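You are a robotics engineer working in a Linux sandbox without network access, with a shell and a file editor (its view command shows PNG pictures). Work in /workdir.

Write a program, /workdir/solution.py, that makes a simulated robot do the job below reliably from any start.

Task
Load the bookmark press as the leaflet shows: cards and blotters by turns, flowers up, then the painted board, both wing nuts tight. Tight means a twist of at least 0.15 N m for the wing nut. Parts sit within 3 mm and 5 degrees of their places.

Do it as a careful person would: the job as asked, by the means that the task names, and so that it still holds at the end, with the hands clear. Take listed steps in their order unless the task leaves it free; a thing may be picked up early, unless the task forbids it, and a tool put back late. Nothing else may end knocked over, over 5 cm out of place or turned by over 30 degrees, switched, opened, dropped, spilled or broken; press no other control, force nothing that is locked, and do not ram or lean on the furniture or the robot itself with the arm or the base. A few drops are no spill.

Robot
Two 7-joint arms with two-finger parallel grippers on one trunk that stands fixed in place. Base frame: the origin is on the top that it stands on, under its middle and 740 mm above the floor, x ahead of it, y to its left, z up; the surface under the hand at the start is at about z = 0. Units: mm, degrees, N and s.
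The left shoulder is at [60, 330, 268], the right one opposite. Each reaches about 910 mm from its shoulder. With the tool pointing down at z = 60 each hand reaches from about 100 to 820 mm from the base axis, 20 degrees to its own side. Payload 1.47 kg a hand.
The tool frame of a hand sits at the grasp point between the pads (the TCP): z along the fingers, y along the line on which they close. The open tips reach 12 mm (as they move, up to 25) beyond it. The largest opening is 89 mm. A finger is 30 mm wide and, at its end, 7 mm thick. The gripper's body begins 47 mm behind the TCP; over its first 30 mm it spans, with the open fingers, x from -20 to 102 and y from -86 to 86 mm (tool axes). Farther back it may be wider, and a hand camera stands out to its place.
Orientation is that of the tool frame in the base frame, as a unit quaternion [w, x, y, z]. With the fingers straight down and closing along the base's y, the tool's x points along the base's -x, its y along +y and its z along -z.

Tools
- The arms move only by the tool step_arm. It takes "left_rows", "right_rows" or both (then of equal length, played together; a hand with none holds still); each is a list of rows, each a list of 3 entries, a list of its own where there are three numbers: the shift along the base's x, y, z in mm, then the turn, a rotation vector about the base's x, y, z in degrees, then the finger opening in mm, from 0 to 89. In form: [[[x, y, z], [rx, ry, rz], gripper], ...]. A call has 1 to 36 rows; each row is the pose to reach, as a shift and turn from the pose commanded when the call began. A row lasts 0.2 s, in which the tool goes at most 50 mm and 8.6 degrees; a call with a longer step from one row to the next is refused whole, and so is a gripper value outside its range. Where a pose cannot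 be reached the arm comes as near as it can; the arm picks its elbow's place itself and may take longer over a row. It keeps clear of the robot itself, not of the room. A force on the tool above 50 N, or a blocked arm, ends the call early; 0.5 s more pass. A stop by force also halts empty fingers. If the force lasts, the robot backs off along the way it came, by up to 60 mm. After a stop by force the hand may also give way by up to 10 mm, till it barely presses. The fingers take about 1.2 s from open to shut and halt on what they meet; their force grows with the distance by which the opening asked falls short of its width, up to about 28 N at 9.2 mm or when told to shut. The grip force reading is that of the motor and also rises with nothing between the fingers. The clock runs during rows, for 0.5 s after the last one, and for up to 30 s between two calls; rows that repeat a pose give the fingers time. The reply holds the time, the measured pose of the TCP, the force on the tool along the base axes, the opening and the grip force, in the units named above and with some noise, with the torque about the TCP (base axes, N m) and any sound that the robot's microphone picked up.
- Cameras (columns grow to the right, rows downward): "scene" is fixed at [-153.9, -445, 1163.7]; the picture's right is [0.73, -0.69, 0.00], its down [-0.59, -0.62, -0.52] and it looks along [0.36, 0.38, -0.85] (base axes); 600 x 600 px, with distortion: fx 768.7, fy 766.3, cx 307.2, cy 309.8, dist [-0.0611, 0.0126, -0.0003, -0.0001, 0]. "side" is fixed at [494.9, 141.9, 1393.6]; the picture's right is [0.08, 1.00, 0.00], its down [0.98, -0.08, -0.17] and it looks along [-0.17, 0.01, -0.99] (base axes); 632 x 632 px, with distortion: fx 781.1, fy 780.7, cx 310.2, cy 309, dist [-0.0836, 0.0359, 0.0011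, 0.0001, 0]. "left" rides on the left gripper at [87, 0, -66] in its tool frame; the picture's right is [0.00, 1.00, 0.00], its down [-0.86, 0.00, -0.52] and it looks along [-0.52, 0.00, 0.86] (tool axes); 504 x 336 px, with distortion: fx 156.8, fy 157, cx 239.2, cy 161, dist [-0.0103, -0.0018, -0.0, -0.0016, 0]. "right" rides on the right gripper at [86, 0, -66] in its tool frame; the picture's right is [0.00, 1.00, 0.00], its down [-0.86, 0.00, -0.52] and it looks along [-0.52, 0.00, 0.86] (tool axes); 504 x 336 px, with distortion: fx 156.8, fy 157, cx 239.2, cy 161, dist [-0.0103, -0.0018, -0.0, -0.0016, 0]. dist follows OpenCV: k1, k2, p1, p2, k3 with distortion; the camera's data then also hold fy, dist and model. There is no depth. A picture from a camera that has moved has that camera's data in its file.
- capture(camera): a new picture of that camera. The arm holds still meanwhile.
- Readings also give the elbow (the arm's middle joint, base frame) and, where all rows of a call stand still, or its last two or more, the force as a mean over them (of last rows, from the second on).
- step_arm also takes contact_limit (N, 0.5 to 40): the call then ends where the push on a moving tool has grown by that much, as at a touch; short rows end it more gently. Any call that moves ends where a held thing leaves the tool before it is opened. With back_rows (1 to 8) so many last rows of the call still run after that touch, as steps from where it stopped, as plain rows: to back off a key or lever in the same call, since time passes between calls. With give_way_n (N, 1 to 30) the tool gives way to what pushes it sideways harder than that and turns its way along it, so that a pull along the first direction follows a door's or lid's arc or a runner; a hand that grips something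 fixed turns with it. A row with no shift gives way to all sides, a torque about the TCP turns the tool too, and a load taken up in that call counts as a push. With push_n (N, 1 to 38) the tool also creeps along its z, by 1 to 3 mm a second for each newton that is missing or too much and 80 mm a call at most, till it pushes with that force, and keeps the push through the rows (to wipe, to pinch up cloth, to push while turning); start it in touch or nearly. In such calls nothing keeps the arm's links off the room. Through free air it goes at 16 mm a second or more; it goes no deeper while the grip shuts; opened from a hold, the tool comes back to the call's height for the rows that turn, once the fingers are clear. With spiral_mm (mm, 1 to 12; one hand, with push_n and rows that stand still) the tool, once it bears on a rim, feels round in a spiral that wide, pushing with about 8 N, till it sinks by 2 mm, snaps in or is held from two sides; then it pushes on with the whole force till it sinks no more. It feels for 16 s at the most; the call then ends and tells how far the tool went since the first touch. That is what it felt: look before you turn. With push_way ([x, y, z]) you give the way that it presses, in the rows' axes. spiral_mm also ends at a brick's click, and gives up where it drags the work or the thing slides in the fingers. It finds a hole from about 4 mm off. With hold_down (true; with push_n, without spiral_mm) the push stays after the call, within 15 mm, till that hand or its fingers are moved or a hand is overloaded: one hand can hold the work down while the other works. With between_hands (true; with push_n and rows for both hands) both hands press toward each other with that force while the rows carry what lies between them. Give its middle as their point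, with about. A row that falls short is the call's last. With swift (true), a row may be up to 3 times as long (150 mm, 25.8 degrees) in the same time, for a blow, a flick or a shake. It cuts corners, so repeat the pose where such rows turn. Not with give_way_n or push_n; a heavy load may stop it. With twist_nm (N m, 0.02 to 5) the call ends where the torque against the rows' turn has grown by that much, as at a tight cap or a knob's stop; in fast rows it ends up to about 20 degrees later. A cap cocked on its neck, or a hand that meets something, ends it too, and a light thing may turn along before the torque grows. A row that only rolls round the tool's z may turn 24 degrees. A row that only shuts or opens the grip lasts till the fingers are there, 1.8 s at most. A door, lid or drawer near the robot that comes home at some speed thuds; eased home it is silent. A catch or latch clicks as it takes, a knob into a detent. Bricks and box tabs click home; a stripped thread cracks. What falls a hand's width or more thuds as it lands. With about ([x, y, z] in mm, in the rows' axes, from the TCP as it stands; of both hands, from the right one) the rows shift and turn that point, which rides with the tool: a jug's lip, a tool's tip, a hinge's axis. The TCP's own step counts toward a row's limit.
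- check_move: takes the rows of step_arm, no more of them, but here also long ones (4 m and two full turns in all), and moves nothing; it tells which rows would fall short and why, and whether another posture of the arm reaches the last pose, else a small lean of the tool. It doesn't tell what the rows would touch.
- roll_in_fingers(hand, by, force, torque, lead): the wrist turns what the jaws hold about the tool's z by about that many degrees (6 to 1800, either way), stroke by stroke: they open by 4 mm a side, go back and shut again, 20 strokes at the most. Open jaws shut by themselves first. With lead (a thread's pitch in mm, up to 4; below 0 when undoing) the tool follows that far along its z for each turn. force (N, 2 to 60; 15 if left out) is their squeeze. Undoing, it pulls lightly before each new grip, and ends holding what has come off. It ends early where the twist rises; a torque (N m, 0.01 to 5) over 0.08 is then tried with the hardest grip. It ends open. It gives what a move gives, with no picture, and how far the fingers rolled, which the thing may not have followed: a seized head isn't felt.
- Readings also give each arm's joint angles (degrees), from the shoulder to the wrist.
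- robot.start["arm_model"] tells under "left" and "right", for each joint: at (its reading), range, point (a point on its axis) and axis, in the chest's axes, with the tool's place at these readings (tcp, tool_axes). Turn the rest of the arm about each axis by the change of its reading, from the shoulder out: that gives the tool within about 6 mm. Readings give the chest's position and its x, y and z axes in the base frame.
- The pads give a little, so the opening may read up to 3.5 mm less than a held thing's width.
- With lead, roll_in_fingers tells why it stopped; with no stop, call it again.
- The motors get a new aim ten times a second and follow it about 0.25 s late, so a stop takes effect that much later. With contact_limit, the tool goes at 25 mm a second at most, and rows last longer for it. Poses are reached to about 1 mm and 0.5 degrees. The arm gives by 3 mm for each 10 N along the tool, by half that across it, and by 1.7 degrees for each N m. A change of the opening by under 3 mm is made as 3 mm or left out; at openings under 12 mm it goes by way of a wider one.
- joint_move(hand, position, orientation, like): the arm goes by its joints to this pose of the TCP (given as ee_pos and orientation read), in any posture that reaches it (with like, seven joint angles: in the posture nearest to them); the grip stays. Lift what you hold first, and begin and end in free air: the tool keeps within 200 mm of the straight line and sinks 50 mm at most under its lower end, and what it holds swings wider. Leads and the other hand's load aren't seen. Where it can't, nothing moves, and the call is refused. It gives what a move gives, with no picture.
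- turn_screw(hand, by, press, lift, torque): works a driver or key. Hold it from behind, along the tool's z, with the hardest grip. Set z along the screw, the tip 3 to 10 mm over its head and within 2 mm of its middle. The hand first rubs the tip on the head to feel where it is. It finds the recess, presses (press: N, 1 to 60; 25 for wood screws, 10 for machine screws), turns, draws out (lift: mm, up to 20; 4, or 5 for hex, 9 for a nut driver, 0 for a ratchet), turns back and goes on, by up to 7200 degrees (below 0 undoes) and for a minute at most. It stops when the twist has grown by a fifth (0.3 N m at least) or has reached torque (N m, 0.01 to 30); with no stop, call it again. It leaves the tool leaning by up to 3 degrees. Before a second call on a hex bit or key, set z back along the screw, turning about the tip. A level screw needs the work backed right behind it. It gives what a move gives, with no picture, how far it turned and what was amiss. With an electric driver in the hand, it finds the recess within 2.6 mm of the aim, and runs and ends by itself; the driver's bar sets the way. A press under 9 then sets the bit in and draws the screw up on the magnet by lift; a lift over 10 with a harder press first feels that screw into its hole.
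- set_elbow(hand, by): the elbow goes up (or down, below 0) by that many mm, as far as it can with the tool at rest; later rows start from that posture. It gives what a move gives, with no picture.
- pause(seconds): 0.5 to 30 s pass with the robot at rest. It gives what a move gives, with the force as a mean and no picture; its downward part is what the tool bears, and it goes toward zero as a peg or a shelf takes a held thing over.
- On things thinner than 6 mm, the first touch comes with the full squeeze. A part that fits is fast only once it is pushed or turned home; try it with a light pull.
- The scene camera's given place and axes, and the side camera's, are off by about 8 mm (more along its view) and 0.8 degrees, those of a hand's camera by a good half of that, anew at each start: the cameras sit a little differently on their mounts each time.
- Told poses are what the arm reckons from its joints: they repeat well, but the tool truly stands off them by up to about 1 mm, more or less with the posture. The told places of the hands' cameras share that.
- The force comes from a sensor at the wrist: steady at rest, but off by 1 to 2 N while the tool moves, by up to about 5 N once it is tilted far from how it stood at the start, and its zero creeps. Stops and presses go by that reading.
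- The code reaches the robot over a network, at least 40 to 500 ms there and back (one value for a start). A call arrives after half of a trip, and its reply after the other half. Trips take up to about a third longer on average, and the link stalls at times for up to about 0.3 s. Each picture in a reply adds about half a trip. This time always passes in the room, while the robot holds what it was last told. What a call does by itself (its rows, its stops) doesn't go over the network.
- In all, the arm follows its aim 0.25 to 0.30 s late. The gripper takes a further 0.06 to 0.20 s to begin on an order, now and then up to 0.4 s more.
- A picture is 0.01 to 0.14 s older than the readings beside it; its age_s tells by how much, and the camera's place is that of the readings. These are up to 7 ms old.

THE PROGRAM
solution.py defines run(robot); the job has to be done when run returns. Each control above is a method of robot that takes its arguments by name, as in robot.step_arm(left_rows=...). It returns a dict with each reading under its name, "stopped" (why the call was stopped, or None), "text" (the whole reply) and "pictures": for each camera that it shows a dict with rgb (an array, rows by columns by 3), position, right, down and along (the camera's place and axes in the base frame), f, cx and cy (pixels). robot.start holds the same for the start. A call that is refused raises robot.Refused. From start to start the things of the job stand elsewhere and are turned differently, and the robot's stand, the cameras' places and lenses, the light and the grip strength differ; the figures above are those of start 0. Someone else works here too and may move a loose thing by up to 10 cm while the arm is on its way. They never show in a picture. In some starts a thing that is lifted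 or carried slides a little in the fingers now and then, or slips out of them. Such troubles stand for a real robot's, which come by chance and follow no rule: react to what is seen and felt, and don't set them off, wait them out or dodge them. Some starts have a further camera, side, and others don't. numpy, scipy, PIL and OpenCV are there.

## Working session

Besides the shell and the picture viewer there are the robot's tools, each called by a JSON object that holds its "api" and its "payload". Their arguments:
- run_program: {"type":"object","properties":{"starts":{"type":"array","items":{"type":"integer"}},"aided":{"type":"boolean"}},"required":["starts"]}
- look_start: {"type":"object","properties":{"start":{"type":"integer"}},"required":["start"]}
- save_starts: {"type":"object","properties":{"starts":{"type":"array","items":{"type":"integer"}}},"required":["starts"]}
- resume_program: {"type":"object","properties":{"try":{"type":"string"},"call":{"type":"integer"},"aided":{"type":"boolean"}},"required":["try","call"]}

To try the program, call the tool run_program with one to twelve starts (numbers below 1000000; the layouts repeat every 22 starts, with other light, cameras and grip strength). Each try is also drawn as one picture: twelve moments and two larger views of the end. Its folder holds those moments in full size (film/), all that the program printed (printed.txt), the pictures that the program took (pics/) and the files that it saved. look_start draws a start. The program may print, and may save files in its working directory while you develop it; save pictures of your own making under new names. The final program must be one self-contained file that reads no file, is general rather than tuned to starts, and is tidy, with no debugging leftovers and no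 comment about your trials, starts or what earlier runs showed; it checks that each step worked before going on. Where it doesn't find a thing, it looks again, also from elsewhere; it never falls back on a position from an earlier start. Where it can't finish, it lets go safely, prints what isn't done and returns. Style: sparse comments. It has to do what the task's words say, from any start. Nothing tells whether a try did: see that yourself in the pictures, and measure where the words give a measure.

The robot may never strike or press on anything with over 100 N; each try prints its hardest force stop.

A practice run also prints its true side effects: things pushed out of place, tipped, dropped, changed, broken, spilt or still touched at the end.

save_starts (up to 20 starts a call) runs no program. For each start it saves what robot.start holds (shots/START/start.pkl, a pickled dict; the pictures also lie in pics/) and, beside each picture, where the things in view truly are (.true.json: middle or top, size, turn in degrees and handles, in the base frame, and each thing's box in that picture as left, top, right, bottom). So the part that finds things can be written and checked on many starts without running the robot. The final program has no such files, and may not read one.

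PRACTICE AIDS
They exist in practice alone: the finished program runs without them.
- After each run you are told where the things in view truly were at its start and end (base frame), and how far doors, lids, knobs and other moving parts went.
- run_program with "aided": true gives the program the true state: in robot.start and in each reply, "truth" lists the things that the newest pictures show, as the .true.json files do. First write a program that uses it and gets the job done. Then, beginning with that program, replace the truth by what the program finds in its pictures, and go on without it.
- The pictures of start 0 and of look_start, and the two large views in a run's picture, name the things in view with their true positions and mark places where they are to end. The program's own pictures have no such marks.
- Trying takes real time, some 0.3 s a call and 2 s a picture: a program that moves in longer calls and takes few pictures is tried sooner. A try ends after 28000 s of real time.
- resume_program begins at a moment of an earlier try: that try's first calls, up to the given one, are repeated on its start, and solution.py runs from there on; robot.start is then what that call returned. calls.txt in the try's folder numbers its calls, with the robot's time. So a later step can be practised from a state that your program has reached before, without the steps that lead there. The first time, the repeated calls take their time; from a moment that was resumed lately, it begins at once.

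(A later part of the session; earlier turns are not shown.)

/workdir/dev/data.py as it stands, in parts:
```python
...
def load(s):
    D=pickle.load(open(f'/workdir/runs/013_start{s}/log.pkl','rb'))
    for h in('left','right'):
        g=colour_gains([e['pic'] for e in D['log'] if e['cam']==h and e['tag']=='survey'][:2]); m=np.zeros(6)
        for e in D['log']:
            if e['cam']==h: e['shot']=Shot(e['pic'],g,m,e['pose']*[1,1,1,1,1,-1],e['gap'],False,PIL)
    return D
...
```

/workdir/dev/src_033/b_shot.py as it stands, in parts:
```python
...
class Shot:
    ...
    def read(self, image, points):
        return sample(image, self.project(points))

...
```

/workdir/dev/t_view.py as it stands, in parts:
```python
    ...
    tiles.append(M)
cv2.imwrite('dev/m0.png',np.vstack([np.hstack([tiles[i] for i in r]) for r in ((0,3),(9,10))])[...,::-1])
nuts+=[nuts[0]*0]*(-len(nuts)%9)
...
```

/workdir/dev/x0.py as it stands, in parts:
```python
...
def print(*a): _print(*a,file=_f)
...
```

{"api": "run_program", "payload": {"starts": [222,224,225,226,227,229,231,232,234,236,237,238], "aided": false}}

```text
start 222: the program ran to its end; ended at 2680 s after 1782 calls; force stops 0; side effects: none; picture: runs/033_start222/film.png
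truly, at the start (base frame, mm): press base middle [324.0, 97.0, 25.0], turned 17.0 degrees; corrugated card middle [242.0, 450.0, 20.0], turned -100.0 degrees; daisy blotter middle [259.0, -184.0, 19.0], turned -77.0 degrees; corrugated card middle [327.0, 436.0, 20.0], turned -100.0 degrees; fern blotter middle [343.0, -167.0, 19.0], turned -76.0 degrees; corrugated card middle [412.0, 422.0, 20.0], turned -100.0 degrees; painted board middle [348.0, -111.0, 26.0], turned -165.0 degrees; wing nut middle [199.0, -84.0, 11.0], turned -169.0 degrees; wing nut middle [170.0, -273.0, 9.0], turned -15.0 degrees; bookmark press leaflet middle [623.0, 36.0, 133.0], turned -87.0 degrees; blotter tray middle [319.0, -172.0, 9.0], turned -77.0 degrees
truly, at the end (base frame, mm): press base middle [324.0, 96.0, 25.0], turned 23.0 degrees; corrugated card middle [324.0, 96.0, 29.0], turned -157.0 degrees; daisy blotter middle [324.0, 96.0, 19.0], turned 23.0 degrees; corrugated card middle [323.0, 96.0, 22.0], turned -157.0 degrees; fern blotter middle [324.0, 96.0, 26.0], turned 23.0 degrees; corrugated card middle [324.0, 96.0, 16.0], turned -157.0 degrees; painted board middle [324.0, 96.0, 37.0], turned -157.0 degrees; wing nut middle [249.0, 64.0, 52.0], turned -67.0 degrees; wing nut middle [399.0, 129.0, 52.0], turned 106.0 degrees; card tray middle [327.0, 436.0, 9.0], turned -100.0 degrees
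Looking again: the nut does not stand up.
Looking again: the nut does not stand up.
Looking again: the right hand did not arrive (stopped in row 20 (right hand): the held thing left the tool; the commanded pose is now the measured one).
Looking again: the right hand did not arrive (stopped in row 1 (right hand): the held thing left the tool; the commanded pose is now the measured one).
Looking again: the right hand did not arrive (stopped in row 11 (right hand): the held thing left the tool; the commanded pose is now the measured one).
Looking again: the right hand did not arrive (stopped in row 10 (right hand): the held thing left the tool; the commanded pose is now the measured one).
The press is loaded and both wing nuts are tight.

start 224: the program ran to its end; ended at 1332 s after 784 calls; force stops 0; side effects: none; picture: runs/033_start224/film.png
truly, at the start (base frame, mm): press base middle [406.0, 124.0, 25.0], turned 168.0 degrees; corrugated card middle [241.0, 348.0, 20.0], turned -77.0 degrees; daisy blotter middle [293.0, -130.0, 19.0], turned -90.0 degrees; corrugated card middle [324.0, 367.0, 20.0], turned -77.0 degrees; fern blotter middle [379.0, -130.0, 19.0], turned -90.0 degrees; corrugated card middle [408.0, 386.0, 20.0], turned -77.0 degrees; painted board middle [434.0, -154.0, 26.0], turned 0.0 degrees; wing nut middle [141.0, -26.0, 5.0], turned -119.0 degrees; wing nut middle [114.0, -143.0, 5.0], turned -69.0 degrees; bookmark press leaflet middle [629.0, 131.0, 133.0], turned -89.0 degrees; blotter tray middle [355.0, -130.0, 9.0], turned -90.0 degrees; card tray middle [324.0, 367.0, 9.0], turned -77.0 degrees
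truly, at the end (base frame, mm): press base middle [364.0, 117.0, 25.0], turned -169.0 degrees; corrugated card middle [364.0, 116.0, 22.0], turned 11.0 degrees; daisy blotter middle [365.0, 117.0, 19.0], turned 11.0 degrees; corrugated card middle [365.0, 117.0, 29.0], turned -169.0 degrees; fern blotter middle [364.0, 117.0, 26.0], turned 11.0 degrees; corrugated card middle [364.0, 117.0, 16.0], turned -170.0 degrees; painted board middle [364.0, 116.0, 37.0], turned 11.0 degrees; wing nut middle [284.0, 102.0, 52.0], turned 112.0 degrees; wing nut middle [445.0, 132.0, 52.0], turned 82.0 degrees; card tray middle [324.0, 367.0, 9.0], turned -77.0 degrees
The press is loaded and both wing nuts are tight.

start 225: the program ran to its end; ended at 1428 s after 782 calls; force stops 0; side effects: none; picture: runs/033_start225/film.png
truly, at the start (base frame, mm): press base middle [71.0, 130.0, 25.0], turned 1.0 degrees; corrugated card middle [210.0, 468.0, 20.0], turned -95.0 degrees; daisy blotter middle [243.0, -80.0, 19.0], turned -90.0 degrees; corrugated card middle [295.0, 461.0, 20.0], turned -95.0 degrees; fern blotter middle [329.0, -80.0, 19.0], turned -90.0 degrees; corrugated card middle [381.0, 454.0, 20.0], turned -95.0 degrees; painted board middle [416.0, -134.0, 25.0], turned 162.0 degrees; wing nut middle [200.0, 61.0, 9.0], turned -16.0 degrees; wing nut middle [37.0, -142.0, 5.0], turned -144.0 degrees; bookmark press leaflet middle [574.0, 200.0, 133.0], turned -90.0 degrees; blotter tray middle [305.0, -80.0, 9.0], turned -90.0 degrees
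truly, at the end (base frame, mm): press base middle [287.0, 179.0, 25.0], turned 21.0 degrees; corrugated card middle [287.0, 180.0, 29.0], turned -160.0 degrees; daisy blotter middle [287.0, 180.0, 19.0], turned -159.0 degrees; corrugated card middle [287.0, 180.0, 22.0], turned -159.0 degrees; fern blotter middle [288.0, 179.0, 26.0], turned 20.0 degrees; corrugated card middle [287.0, 179.0, 16.0], turned -160.0 degrees; painted board middle [287.0, 180.0, 37.0], turned -160.0 degrees; wing nut middle [210.0, 150.0, 52.0], turned 120.0 degrees; wing nut middle [364.0, 208.0, 52.0], turned 119.0 degrees; card tray middle [295.0, 461.0, 9.0], turned -95.0 degrees
The press is loaded and both wing nuts are tight.

start 226: the program ran to its end; ended at 1227 s after 789 calls; force stops 0; side effects: none; picture: runs/033_start226/film.png
truly, at the start (base frame, mm): press base middle [121.0, 191.0, 25.0], turned 21.0 degrees; corrugated card middle [242.0, 451.0, 20.0], turned -87.0 degrees; daisy blotter middle [293.0, -130.0, 19.0], turned -90.0 degrees; corrugated card middle [327.0, 455.0, 20.0], turned -87.0 degrees; fern blotter middle [379.0, -131.0, 25.0], turned -90.0 degrees; corrugated card middle [413.0, 459.0, 20.0], turned -87.0 degrees; painted board middle [450.0, -189.0, 24.0], turned -122.0 degrees; wing nut middle [131.0, -95.0, 5.0], turned 78.0 degrees; wing nut middle [63.0, -100.0, 5.0], turned 176.0 degrees; bookmark press leaflet middle [628.0, 168.0, 133.0], turned -91.0 degrees; blotter tray middle [355.0, -130.0, 9.0], turned -90.0 degrees; card tray middle [327.0, 455.0, 9.0], turned -87.0 degrees
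truly, at the end (base frame, mm): press base middle [239.0, 147.0, 25.0], turned 24.0 degrees; corrugated card middle [239.0, 148.0, 29.0], turned -157.0 degrees; daisy blotter middle [238.0, 147.0, 19.0], turned -157.0 degrees; corrugated card middle [239.0, 147.0, 22.0], turned -157.0 degrees; fern blotter middle [239.0, 147.0, 26.0], turned 23.0 degrees; corrugated card middle [238.0, 147.0, 16.0], turned -157.0 degrees; painted board middle [239.0, 148.0, 37.0], turned 23.0 degrees; wing nut middle [164.0, 114.0, 52.0], turned 107.0 degrees; wing nut middle [314.0, 180.0, 52.0], turned 110.0 degrees; card tray middle [327.0, 455.0, 9.0], turned -87.0 degrees
The press is loaded and both wing nuts are tight.

start 227: the program ran to its end; ended at 1212 s after 787 calls; force stops 0; side effects: none; picture: runs/033_start227/film.png
truly, at the start (base frame, mm): press base middle [292.0, 150.0, 25.0], turned -17.0 degrees; corrugated card middle [130.0, 530.0, 20.0], turned -91.0 degrees; daisy blotter middle [219.0, -72.0, 19.0], turned -94.0 degrees; corrugated card middle [216.0, 529.0, 20.0], turned -91.0 degrees; fern blotter middle [305.0, -78.0, 19.0], turned -94.0 degrees; corrugated card middle [302.0, 528.0, 20.0], turned -91.0 degrees; painted board middle [337.0, -56.0, 26.0], turned 13.0 degrees; wing nut middle [137.0, 151.0, 5.0], turned -65.0 degrees; wing nut middle [152.0, -96.0, 11.0], turned -74.0 degrees; bookmark press leaflet middle [567.0, 166.0, 133.0], turned -88.0 degrees; blotter tray middle [281.0, -77.0, 9.0], turned -94.0 degrees
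truly, at the end (base frame, mm): press base middle [295.0, 162.0, 25.0], turned -12.0 degrees; corrugated card middle [295.0, 163.0, 22.0], turned 168.0 degrees; daisy blotter middle [295.0, 162.0, 19.0], turned 168.0 degrees; corrugated card middle [295.0, 162.0, 29.0], turned 169.0 degrees; fern blotter middle [295.0, 162.0, 26.0], turned -11.0 degrees; corrugated card middle [295.0, 161.0, 16.0], turned 168.0 degrees; painted board middle [296.0, 162.0, 37.0], turned 169.0 degrees; wing nut middle [375.0, 145.0, 52.0], turned -157.0 degrees; wing nut middle [215.0, 178.0, 52.0], turned 130.0 degrees; card tray middle [216.0, 529.0, 9.0], turned -91.0 degrees
Looking again: the left hand did not arrive (stopped in row 16 (left hand): the held thing left the tool; the commanded pose is now the measured one).
The press is loaded and both wing nuts are tight.

start 229: the program ran to its end; ended at 1924 s after 1269 calls; force stops 0; side effects: none; picture: runs/033_start229/film.png
truly, at the start (base frame, mm): press base middle [175.0, -132.0, 25.0], turned 6.0 degrees; corrugated card middle [201.0, 101.0, 20.0], turned -77.0 degrees; daisy blotter middle [293.0, -330.0, 19.0], turned -90.0 degrees; corrugated card middle [285.0, 119.0, 20.0], turned -77.0 degrees; fern blotter middle [379.0, -330.0, 19.0], turned -90.0 degrees; corrugated card middle [368.0, 138.0, 20.0], turned -77.0 degrees; painted board middle [435.0, -441.0, 20.0], turned -104.0 degrees; wing nut middle [153.0, -267.0, 5.0], turned 110.0 degrees; wing nut middle [178.0, -521.0, 5.0], turned 131.0 degrees; bookmark press leaflet middle [624.0, -50.0, 133.0], turned -90.0 degrees; card tray middle [285.0, 119.0, 9.0], turned -77.0 degrees; blotter tray middle [355.0, -330.0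, 9.0], turned -90.0 degrees
truly, at the end (base frame, mm): press base middle [194.0, -113.0, 25.0], turned 17.0 degrees; corrugated card middle [195.0, -113.0, 29.0], turned 16.0 degrees; daisy blotter middle [194.0, -112.0, 19.0], turned 17.0 degrees; corrugated card middle [194.0, -112.0, 22.0], turned -163.0 degrees; fern blotter middle [194.0, -112.0, 26.0], turned 17.0 degrees; corrugated card middle [195.0, -113.0, 16.0], turned -163.0 degrees; painted board middle [194.0, -112.0, 37.0], turned 17.0 degrees; wing nut middle [115.0, -137.0, 52.0], turned -42.0 degrees; wing nut middle [272.0, -89.0, 52.0], turned -93.0 degrees; blotter tray middle [355.0, -330.0, 9.0], turned -90.0 degrees
Looking again: the daisy slipped out.
Looking again: the left hand did not arrive (stopped in row 12 (left hand): the held thing left the tool; the commanded pose is now the measured one).
Looking again: the right hand did not arrive (stopped in row 9 (right hand): the held thing left the tool; the commanded pose is now the measured one).
Looking again: the left hand did not arrive (stopped in row 5 (left hand): the held thing left the tool; the commanded pose is now the measured one).
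Looking again: the left hand did not arrive (out of reach).
The press is loaded and both wing nuts are tight.

start 231: the program ran to its end; ended at 1906 s after 1212 calls; force stops 0; side effects: none; picture: runs/033_start231/film.png
truly, at the start (base frame, mm): press base middle [242.0, 171.0, 25.0], turned -86.0 degrees; corrugated card middle [256.0, 456.0, 20.0], turned -83.0 degrees; daisy blotter middle [250.0, -118.0, 19.0], turned -96.0 degrees; corrugated card middle [341.0, 467.0, 20.0], turned -83.0 degrees; fern blotter middle [335.0, -127.0, 20.0], turned -96.0 degrees; corrugated card middle [427.0, 477.0, 20.0], turned -83.0 degrees; painted board middle [388.0, -162.0, 25.0], turned -113.0 degrees; wing nut middle [147.0, -81.0, 8.0], turned 119.0 degrees; wing nut middle [201.0, -346.0, 5.0], turned 147.0 degrees; blotter tray middle [311.0, -125.0, 9.0], turned -96.0 degrees; bookmark press leaflet middle [630.0, 249.0, 133.0], turned -91.0 degrees
truly, at the end (base frame, mm): press base middle [247.0, 174.0, 25.0], turned -85.0 degrees; corrugated card middle [246.0, 174.0, 29.0], turned -85.0 degrees; daisy blotter middle [247.0, 173.0, 19.0], turned -85.0 degrees; corrugated card middle [248.0, 173.0, 22.0], turned -85.0 degrees; fern blotter middle [247.0, 174.0, 26.0], turned -85.0 degrees; corrugated card middle [247.0, 173.0, 16.0], turned -85.0 degrees; painted board middle [247.0, 174.0, 37.0], turned -85.0 degrees; wing nut middle [254.0, 92.0, 52.0], turned -14.0 degrees; wing nut middle [240.0, 255.0, 52.0], turned 77.0 degrees; card tray middle [341.0, 467.0, 9.0], turned -83.0 degrees
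Looking again: the right hand did not arrive (stopped in row 6 (right hand): the held thing left the tool; the commanded pose is now the measured one).
Looking again: the right hand did not arrive (stopped in row 7 (right hand): the held thing left the tool; the commanded pose is now the measured one).
Looking again: the right hand did not arrive (stopped in row 6 (right hand): the held thing left the tool; the commanded pose is now the measured one).
Looking again: the nut does not stand up.
The press is loaded and both wing nuts are tight.

start 232: the program ran to its end; ended at 1076 s after 720 calls; force stops 0; side effects: none; picture: runs/033_start232/film.png
truly, at the start (base frame, mm): press base middle [259.0, 121.0, 25.0], turned 178.0 degrees; corrugated card middle [234.0, 470.0, 20.0], turned -111.0 degrees; daisy blotter middle [292.0, -130.0, 19.0], turned -89.0 degrees; corrugated card middle [315.0, 439.0, 20.0], turned -111.0 degrees; fern blotter middle [379.0, -130.0, 19.0], turned -90.0 degrees; corrugated card middle [395.0, 409.0, 20.0], turned -111.0 degrees; painted board middle [408.0, -83.0, 26.0], turned 4.0 degrees; wing nut middle [69.0, 99.0, 5.0], turned -136.0 degrees; wing nut middle [69.0, -102.0, 5.0], turned 98.0 degrees; blotter tray middle [355.0, -130.0, 9.0], turned -90.0 degrees; bookmark press leaflet middle [625.0, 156.0, 133.0], turned -90.0 degrees
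truly, at the end (base frame, mm): press base middle [259.0, 126.0, 25.0], turned -171.0 degrees; corrugated card middle [259.0, 126.0, 29.0], turned -171.0 degrees; daisy blotter middle [258.0, 125.0, 19.0], turned 10.0 degrees; corrugated card middle [258.0, 126.0, 22.0], turned -171.0 degrees; fern blotter middle [259.0, 126.0, 26.0], turned 9.0 degrees; corrugated card middle [259.0, 126.0, 16.0], turned -171.0 degrees; painted board middle [259.0, 126.0, 37.0], turned -171.0 degrees; wing nut middle [340.0, 139.0, 52.0], turned -169.0 degrees; wing nut middle [178.0, 112.0, 52.0], turned 109.0 degrees; card tray middle [315.0, 439.0, 9.0], turned -111.0 degrees
The press is loaded and both wing nuts are tight.

start 234: the program ran to its end; ended at 1742 s after 1001 calls; force stops 0; side effects: none; picture: runs/033_start234/film.png
truly, at the start (base frame, mm): press base middle [226.0, 199.0, 25.0], turned 21.0 degrees; corrugated card middle [203.0, 513.0, 20.0], turned -97.0 degrees; daisy blotter middle [293.0, -80.0, 19.0], turned -90.0 degrees; corrugated card middle [289.0, 502.0, 20.0], turned -97.0 degrees; fern blotter middle [379.0, -80.0, 25.0], turned -90.0 degrees; corrugated card middle [374.0, 491.0, 20.0], turned -97.0 degrees; painted board middle [417.0, 35.0, 20.0], turned 68.0 degrees; wing nut middle [127.0, 80.0, 5.0], turned 173.0 degrees; wing nut middle [215.0, -272.0, 5.0], turned 128.0 degrees; blotter tray middle [355.0, -80.0, 9.0], turned -90.0 degrees; bookmark press leaflet middle [627.0, 185.0, 133.0], turned -89.0 degrees
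truly, at the end (base frame, mm): press base middle [223.0, 167.0, 25.0], turned 18.0 degrees; corrugated card middle [223.0, 167.0, 29.0], turned 18.0 degrees; daisy blotter middle [223.0, 166.0, 19.0], turned 17.0 degrees; corrugated card middle [222.0, 167.0, 22.0], turned -163.0 degrees; fern blotter middle [223.0, 167.0, 26.0], turned 18.0 degrees; corrugated card middle [223.0, 167.0, 16.0], turned -163.0 degrees; painted board middle [223.0, 167.0, 37.0], turned 18.0 degrees; wing nut middle [301.0, 192.0, 52.0], turned -149.0 degrees; wing nut middle [145.0, 142.0, 52.0], turned -63.0 degrees; card tray middle [289.0, 502.0, 9.0], turned -97.0 degrees
Looking again: the left hand did not arrive (stopped in row 16 (left hand): the held thing left the tool; the commanded pose is now the measured one).
Looking again: the left hand did not arrive (stopped in row 20 (left hand): the held thing left the tool; the commanded pose is now the measured one).
The press is loaded and both wing nuts are tight.

start 236: the program ran to its end; ended at 1602 s after 802 calls; force stops 0; side effects: none; picture: runs/033_start236/film.png
truly, at the start (base frame, mm): press base middle [380.0, 106.0, 25.0], turned -110.0 degrees; corrugated card middle [241.0, 390.0, 20.0], turned -83.0 degrees; daisy blotter middle [293.0, -180.0, 19.0], turned -90.0 degrees; corrugated card middle [326.0, 400.0, 20.0], turned -83.0 degrees; fern blotter middle [379.0, -180.0, 20.0], turned -90.0 degrees; corrugated card middle [412.0, 411.0, 20.0], turned -83.0 degrees; painted board middle [439.0, -165.0, 25.0], turned -80.0 degrees; wing nut middle [82.0, -97.0, 5.0], turned 111.0 degrees; wing nut middle [285.0, -360.0, 5.0], turned -63.0 degrees; bookmark press leaflet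 middle [629.0, 134.0, 133.0], turned -90.0 degrees; blotter tray middle [355.0, -180.0, 9.0], turned -90.0 degrees
truly, at the end (base frame, mm): press base middle [384.0, 107.0, 25.0], turned -98.0 degrees; corrugated card middle [384.0, 107.0, 22.0], turned 82.0 degrees; daisy blotter middle [384.0, 106.0, 19.0], turned -98.0 degrees; corrugated card middle [384.0, 107.0, 29.0], turned -98.0 degrees; fern blotter middle [384.0, 107.0, 26.0], turned -98.0 degrees; corrugated card middle [384.0, 107.0, 16.0], turned -98.0 degrees; painted board middle [384.0, 107.0, 37.0], turned 82.0 degrees; wing nut middle [373.0, 26.0, 52.0], turned -64.0 degrees; wing nut middle [395.0, 189.0, 52.0], turned 19.0 degrees; card tray middle [326.0, 400.0, 9.0], turned -83.0 degrees
Looking again: the right hand did not arrive (stopped in row 11 (right hand): the held thing left the tool; the commanded pose is now the measured one).
The press is loaded and both wing nuts are tight.

start 237: the program ran to its end; ended at 1396 s after 793 calls; force stops 0; side effects: none; picture: runs/033_start237/film.png
truly, at the start (base frame, mm): press base middle [275.0, 200.0, 25.0], turned -30.0 degrees; corrugated card middle [203.0, 485.0, 20.0], turned -96.0 degrees; daisy blotter middle [293.0, -130.0, 19.0], turned -90.0 degrees; corrugated card middle [289.0, 476.0, 20.0], turned -96.0 degrees; fern blotter middle [379.0, -130.0, 19.0], turned -90.0 degrees; corrugated card middle [374.0, 467.0, 20.0], turned -96.0 degrees; painted board middle [447.0, -153.0, 25.0], turned -13.0 degrees; wing nut middle [260.0, 53.0, 5.0], turned -164.0 degrees; wing nut middle [69.0, -144.0, 5.0], turned -96.0 degrees; bookmark press leaflet middle [624.0, 150.0, 133.0], turned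 -90.0 degrees; blotter tray middle [355.0, -130.0, 9.0], turned -90.0 degrees
truly, at the end (base frame, mm): press base middle [188.0, 130.0, 25.0], turned 42.0 degrees; corrugated card middle [187.0, 130.0, 29.0], turned -138.0 degrees; daisy blotter middle [187.0, 130.0, 19.0], turned -138.0 degrees; corrugated card middle [187.0, 130.0, 22.0], turned -138.0 degrees; fern blotter middle [187.0, 129.0, 26.0], turned 42.0 degrees; corrugated card middle [187.0, 130.0, 16.0], turned -138.0 degrees; painted board middle [187.0, 130.0, 37.0], turned 42.0 degrees; wing nut middle [249.0, 184.0, 52.0], turned 178.0 degrees; wing nut middle [127.0, 75.0, 52.0], turned 112.0 degrees; card tray middle [289.0, 476.0, 9.0], turned -96.0 degrees
The press is loaded and both wing nuts are tight.

start 238: the program ran to its end; ended at 1132 s after 764 calls; force stops 0; side effects: none; picture: runs/033_start238/film.png
truly, at the start (base frame, mm): press base middle [349.0, -154.0, 25.0], turned 91.0 degrees; corrugated card middle [186.0, 107.0, 20.0], turned -84.0 degrees; daisy blotter middle [271.0, -472.0, 19.0], turned -89.0 degrees; corrugated card middle [272.0, 117.0, 20.0], turned -84.0 degrees; fern blotter middle [357.0, -470.0, 24.0], turned -89.0 degrees; corrugated card middle [357.0, 126.0, 20.0], turned -84.0 degrees; painted board middle [412.0, -542.0, 24.0], turned 84.0 degrees; wing nut middle [211.0, -443.0, 11.0], turned -77.0 degrees; wing nut middle [218.0, -620.0, 9.0], turned -57.0 degrees; bookmark press leaflet middle [618.0, -201.0, 133.0], turned -93.0 degrees; card tray middle [272.0, 117.0, 9.0], turned -84.0 degrees
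truly, at the end (base frame, mm): press base middle [359.0, -153.0, 25.0], turned 97.0 degrees; corrugated card middle [359.0, -154.0, 29.0], turned -84.0 degrees; daisy blotter middle [359.0, -152.0, 19.0], turned -84.0 degrees; corrugated card middle [359.0, -152.0, 22.0], turned -84.0 degrees; fern blotter middle [359.0, -152.0, 26.0], turned -84.0 degrees; corrugated card middle [359.0, -153.0, 16.0], turned -84.0 degrees; painted board middle [359.0, -153.0, 37.0], turned 96.0 degrees; wing nut middle [369.0, -234.0, 52.0], turned -132.0 degrees; wing nut middle [350.0, -72.0, 52.0], turned 109.0 degrees; blotter tray middle [332.0, -477.0, 9.0], turned -87.0 degrees
The press is loaded and both wing nuts are tight.
```

View /workdir/runs/033_start222/film.png

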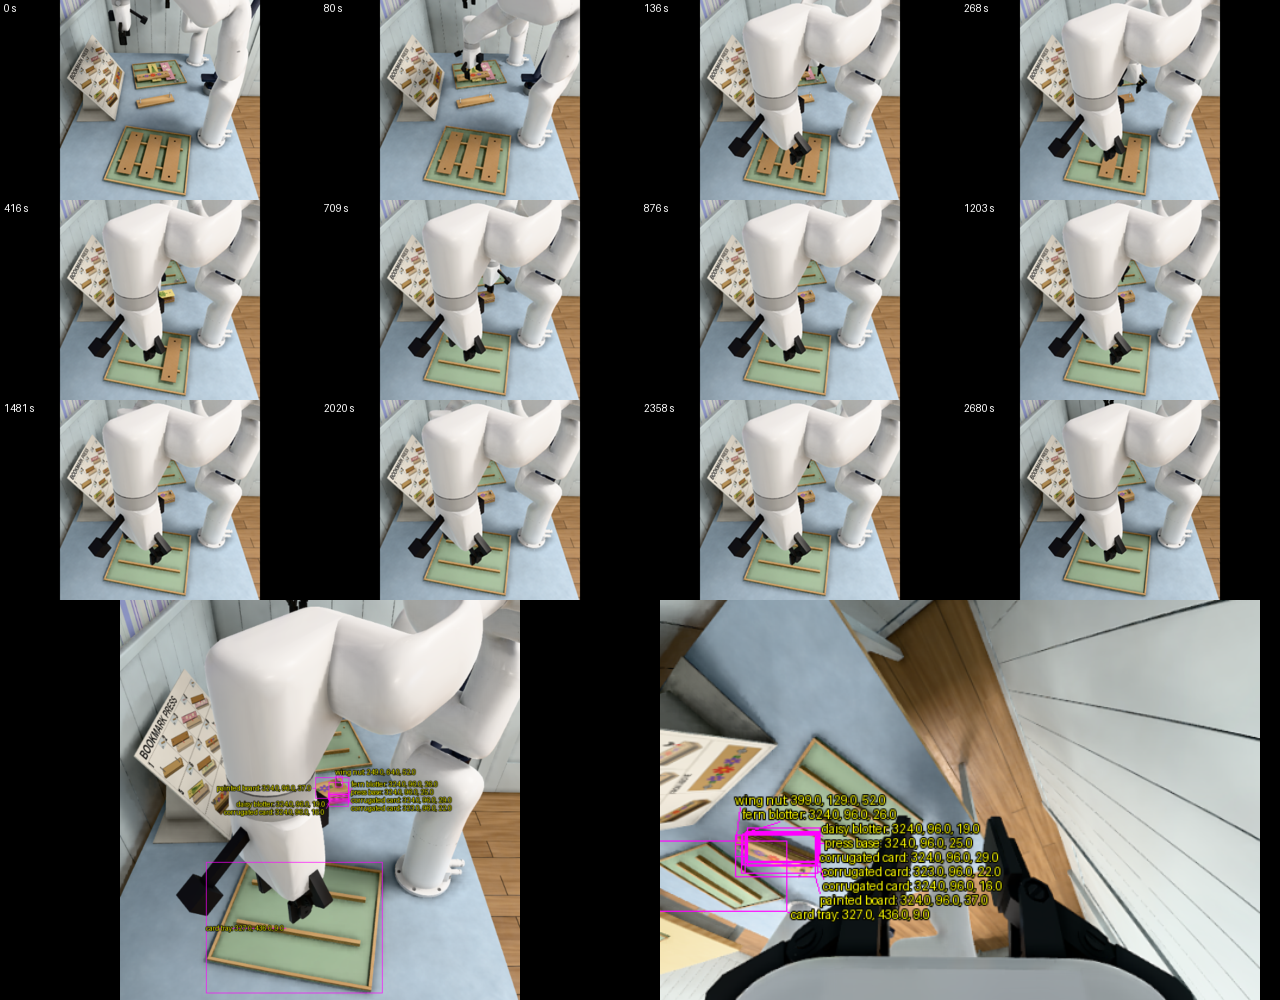

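```bash
cd /workdir && cp solution.py dev/solution_033.py && ls runs/033_start222 runs/033_start222/film; ls runs/033_start222/pics | wc -l; ls runs/033_start222/pics | head -8; ls runs/033_start222/pics | tail -4; sed -n 500,520p runs/033_start222/calls.txt | cut -c1-250
```

```text
runs/033_start222:
calls.txt
film
film.png
pics
printed.txt
solution.py

runs/033_start222/film:
00_0s.png
01_80s.png
02_136s.png
03_268s.png
04_416s.png
05_709s.png
06_876s.png
07_1203s.png
08_1481s.png
09_2020s.png
10_2358s.png
11_2680s.png
544
000_left.json
000_left.png
000_right.json
000_right.png
000_scene.json
000_scene.png
000_side.json
000_side.png
995_right.json
995_right.png
998_right.json
998_right.png
500 754.3 s step_arm
501 755.9 s step_arm
502 758.4 s step_arm
503 759.3 s step_arm
504 760.9 s step_arm
505 765.5 s step_arm
506 766.9 s step_arm
507 769.4 s step_arm
508 770.3 s step_arm
509 771.7 s step_arm
510 776.6 s step_arm
511 778.1 s step_arm
512 780.8 s step_arm
513 781.7 s step_arm
514 783.3 s step_arm
515 784.8 s step_arm
516 786.2 s step_arm
517 788.3 s step_arm
518 790.4 s step_arm
519 792.4 s step_arm
520 794.6 s step_arm
```

```bash
cd /workdir && cat runs/033_start222/pics/995_right.json | head -c 700; echo; cat > dev/pics.py <<'E'
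import glob,json,cv2,numpy as np,os,re
def pics(run):
    T={int(l.split()[0]):float(l.split()[1]) for l in open(f'/workdir/runs/{run}/calls.txt') if l[0].isdigit()}
    out=[]
    for f in glob.glob(f'/workdir/runs/{run}/pics/*.json'):
        n,cam=os.path.basename(f)[:-5].split('_')
        if cam in('left','right') and 'true' not in f: out.append((int(n),cam,json.load(open(f)),f[:-5]+'.png'))
    return sorted(out,key=lambda p:p[0]),T
E
python - <<'E'
exec(open('/workdir/dev/pics.py').read())
P,T=pics('033_start222')
for n,cam,j,f in P:
    p=j.get('position') or j.get('pos')
    if n>450: print(n,cam[0],np.round(p).astype(int).tolist(),end='; ')
E
```

```text
{"position": [533.6, -346.8, 141.3], "right": [0.9858, -0.1679, -0.0014], "down": [-0.1429, -0.843, 0.5185], "along": [-0.0882, -0.5109, -0.8551], "f": 156.8, "cx": 239.2, "cy": 161.0, "fy": 157.0, "dist": [-0.0103, -0.0018, -0.0, -0.0016, 0], "model": "radial", "age_s": 0.081}
451 r [272, 144, 176]; 455 r [250, 47, 176]; 478 r [295, -388, 141]; 481 r [350, -406, 141]; 484 r [242, -407, 141]; 580 r [202, -276, 166]; 583 r [130, -238, 166]; 588 r [220, -309, 141]; 592 r [324, 74, 176]; 598 r [325, 145, 176]; 601 r [422, 121, 176]; 617 r [206, -256, 169]; 621 r [135, -238, 168]; 627 r [224, -307, 144]; 644 r [204, -265, 166]; 648 r [186, -336, 166]; 651 r [133, -246, 165]; 673 r [472, -360, 142]; 676 r [527, -360, 141]; 679 r [421, -361, 141]; 699 r [534, -347, 141]; 702 r [534, -293, 141]; 705 r [532, -398, 141]; 724 r [534, -346, 141]; 728 r [534, -292, 141]; 731 r [533, -399, 141]; 750 r [535, -343, 142]; 753 r [536, -397, 141]; 756 r [533, -290, 142]; 776 r [535, -343, 141]; 779 r [535, -398, 141]; 782 r [533, -290, 140]; 801 r [535, -343, 141]; 804 r [535, -396, 141]; 807 r [534, -290, 141]; 814 r [349, -512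, 314]; 818 r [339, -281, 322]; 821 r [333, -88, 323]; 824 r [201, -82, 277]; 832 l [345, 555, 313]; 836 l [334, 310, 328]; 839 l [312, 77, 320]; 842 l [218, 66, 269]; 845 l [323, 126, 175]; 848 l [320, 50, 175]; 854 r [530, -344, 142]; 857 r [528, -396, 142]; 860 r [529, -289, 142]; 864 r [321, 126, 176]; 867 r [321, 54, 176]; 872 r [223, 101, 176]; 893 r [535, -343, 141]; 896 r [535, -398, 141]; 899 r [533, -290, 142]; 919 r [536, -343, 141]; 922 r [536, -398, 141]; 925 r [533, -290, 141]; 944 r [535, -343, 141]; 947 r [536, -398, 141]; 950 r [533, -291, 141]; 970 r [535, -343, 141]; 973 r [535, -398, 141]; 976 r [533, -290, 141]; 995 r [534, -347, 141]; 998 r [534, -292, 140]; 1001 r [533, -398, 141]; 1021 r [534, -346, 142]; 1024 r [534, -292, 141]; 1027 r [533, -398, 141]; 1046 r [535, -343, 141]; 1049 r [535, -398, 141]; 1052 r [533, -290, 141]; 1073 r [535, -343, 141]; 1076 r [536, -398, 140]; 1079 r [533, -291, 141]; 1084 r [327, -544, 342]; 1088 r [329, -302, 333]; 1091 r [343, -54, 338]; 1094 r [218, -83, 259]; 1101 l [340, 544, 342]; 1105 l [354, 281, 327]; 1108 l [328, 80, 328]; 1111 l [219, 57, 267]; 1114 l [322, 126, 174]; 1117 l [320, 51, 176]; 1122 r [533, -344, 141]; 1125 r [533, -398, 141]; 1129 r [532, -290, 142]; 1132 r [321, 124, 176]; 1135 r [321, 52, 176]; 1140 r [223, 101, 176]; 1160 r [535, -344, 142]; 1163 r [535, -397, 141]; 1166 r [533, -290, 141]; 1186 r [535, -343, 141]; 1189 r [535, -398, 140]; 1192 r [533, -291, 140]; 1212 r [328, -524, 320]; 1216 r [348, -304, 328]; 1219 r [303, -94, 311]; 1222 r [200, -66, 252]; 1228 l [322, 532, 336]; 1232 l [358, 294, 322]; 1235 l [346, 61, 336]; 1238 l [214, 84, 255]; 1241 l [323, 126, 175]; 1244 l [320, 50, 175]; 1251 r [401, -74, 141]; 1254 r [400, -127, 142]; 1257 r [401, -20, 141]; 1260 r [320, 126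, 175]; 1263 r [321, 53, 177]; 1268 r [223, 101, 176]; 1290 r [534, -346, 142]; 1293 r [533, -292, 142]; 1296 r [533, -398, 141]; 1317 r [535, -343, 141]; 1320 r [536, -397, 141]; 1323 r [533, -290, 141]; 1343 r [474, -362, 141]; 1346 r [474, -308, 141]; 1349 r [473, -414, 141]; 1368 r [311, -552, 325]; 1372 r [350, -322, 337]; 1375 r [333, -83, 343]; 1379 r [217, -73, 257]; 1386 l [345, 548, 338]; 1390 l [324, 289, 344]; 1393 l [328, 76, 333]; 1396 l [203, 95, 248]; 1399 l [322, 126, 174]; 1402 l [321, 52, 175]; 1408 r [465, -333, 142]; 1411 r [464, -387, 141]; 1414 r [464, -279, 140]; 1417 r [322, 125, 176]; 1420 r [322, 53, 176]; 1425 r [223, 102, 176]; 1446 r [551, -362, 142]; 1449 r [548, -290, 141]; 1452 r [602, -363, 141]; 1471 r [551, -361, 141]; 1474 r [548, -290, 141]; 1477 r [602, -362, 141]; 1496 r [550, -362, 141]; 1499 r [548, -290, 141]; 1502 r [602, -363, 142]; 1522 r [343, -562, 331]; 1526 r [343, -297, 330]; 1529 r [321, -96, 310]; 1532 r [209, -68, 252]; 1539 l [316, 526, 320]; 1543 l [349, 293, 340]; 1546 l [342, 80, 313]; 1549 l [216, 102, 254]; 1552 l [323, 126, 175]; 1555 l [319, 51, 175]; 1561 r [457, -130, 141]; 1564 r [474, -183, 142]; 1567 r [476, -76, 141]; 1571 r [321, 125, 177]; 1574 r [321, 54, 176]; 1579 r [223, 101, 176]; 1609 r [413, -358, 141]; 1612 r [468, -358, 141]; 1616 r [362, -358, 141]; 1636 r [324, -538, 337]; 1640 r [374, -314, 317]; 1643 r [297, -73, 332]; 1646 r [206, -60, 258]; 1654 l [325, 527, 324]; 1658 l [318, 285, 339]; 1661 l [301, 73, 319]; 1664 l [228, 87, 273]; 1667 l [323, 126, 175]; 1670 l [320, 50, 175]; 1677 r [382, -168, 141]; 1680 r [434, -166, 141]; 1684 r [344, -202, 141]; 1688 r [345, 78, 176]; 1692 r [296, 150, 176]; 1696 r [248, 52, 176]; 1729 r [313, 208, 141]; 1732 r [277, 279, 141]; 1736 r [279, 170, 141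]; 1763 r [354, -373, 140]; 1766 r [408, -374, 140]; 1769 r [301, -374, 140]; 
```

```bash
cd /workdir && python - <<'E'
exec(open('/workdir/dev/pics.py').read())
P,T=pics('033_start222')
D={n:(j,f) for n,cam,j,f in P}
ims=[]
for n in [673,699,724,750,776,801,854,893,919,944,970,995,1021,1046,1073,1122,1160,1186,1251,1290,1317,1343,1408,1446,1471,1496,1561,1609,1677]:
    im=cv2.imread(D[n][1]); c=im[30:150,180:300]
    c=cv2.resize(c,None,fx=2,fy=2,interpolation=cv2.INTER_CUBIC); cv2.putText(c,str(n),(3,15),0,0.5,(0,0,255)); ims.append(c)
ims+=[ims[0]*0]*(-len(ims)%6)
cv2.imwrite('dev/m0.png',np.vstack([np.hstack(ims[i:i+6]) for i in range(0,len(ims),6)]))
E
sed -n 672,730p runs/033_start222/calls.txt | tr '\n' ';'
```

```text
672 1026.1 s check_move;673 1029.4 s step_arm;674 1029.5 s capture;675 1033.2 s step_arm;676 1033.5 s check_move;677 1037.2 s step_arm;678 1038.3 s step_arm;679 1039.7 s step_arm;680 1041.8 s step_arm;681 1043.7 s step_arm;682 1044.9 s step_arm;683 1046.4 s step_arm;684 1046.7 s check_move;685 1048.2 s step_arm;686 1050.0 s step_arm;687 1051.9 s step_arm;688 1053.2 s step_arm;689 1054.3 s step_arm;690 1055.8 s step_arm;691 1056.1 s check_move;692 1057.9 s step_arm;693 1058.1 s capture;694 1058.3 s check_move;695 1059.8 s step_arm;696 1060.0 s capture;697 1060.2 s check_move;698 1063.5 s step_arm;699 1063.6 s capture;700 1067.3 s step_arm;701 1067.7 s check_move;702 1071.4 s step_arm;703 1072.7 s step_arm;704 1073.9 s step_arm;705 1076.0 s step_arm;706 1077.9 s step_arm;707 1079.2 s step_arm;708 1080.9 s step_arm;709 1081.1 s check_move;710 1082.6 s step_arm;711 1084.6 s step_arm;712 1086.4 s step_arm;713 1087.7 s step_arm;714 1089.0 s step_arm;715 1090.7 s step_arm;716 1091.0 s check_move;717 1092.9 s step_arm;718 1093.0 s capture;719 1093.3 s check_move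;720 1094.8 s step_arm;721 1094.9 s capture;722 1095.2 s check_move;723 1098.5 s step_arm;724 1098.6 s capture;725 1102.5 s step_arm;726 1102.8 s check_move;727 1106.3 s step_arm;728 1107.6 s step_arm;729 1108.9 s step_arm;730 1110.9 s step_arm;
```

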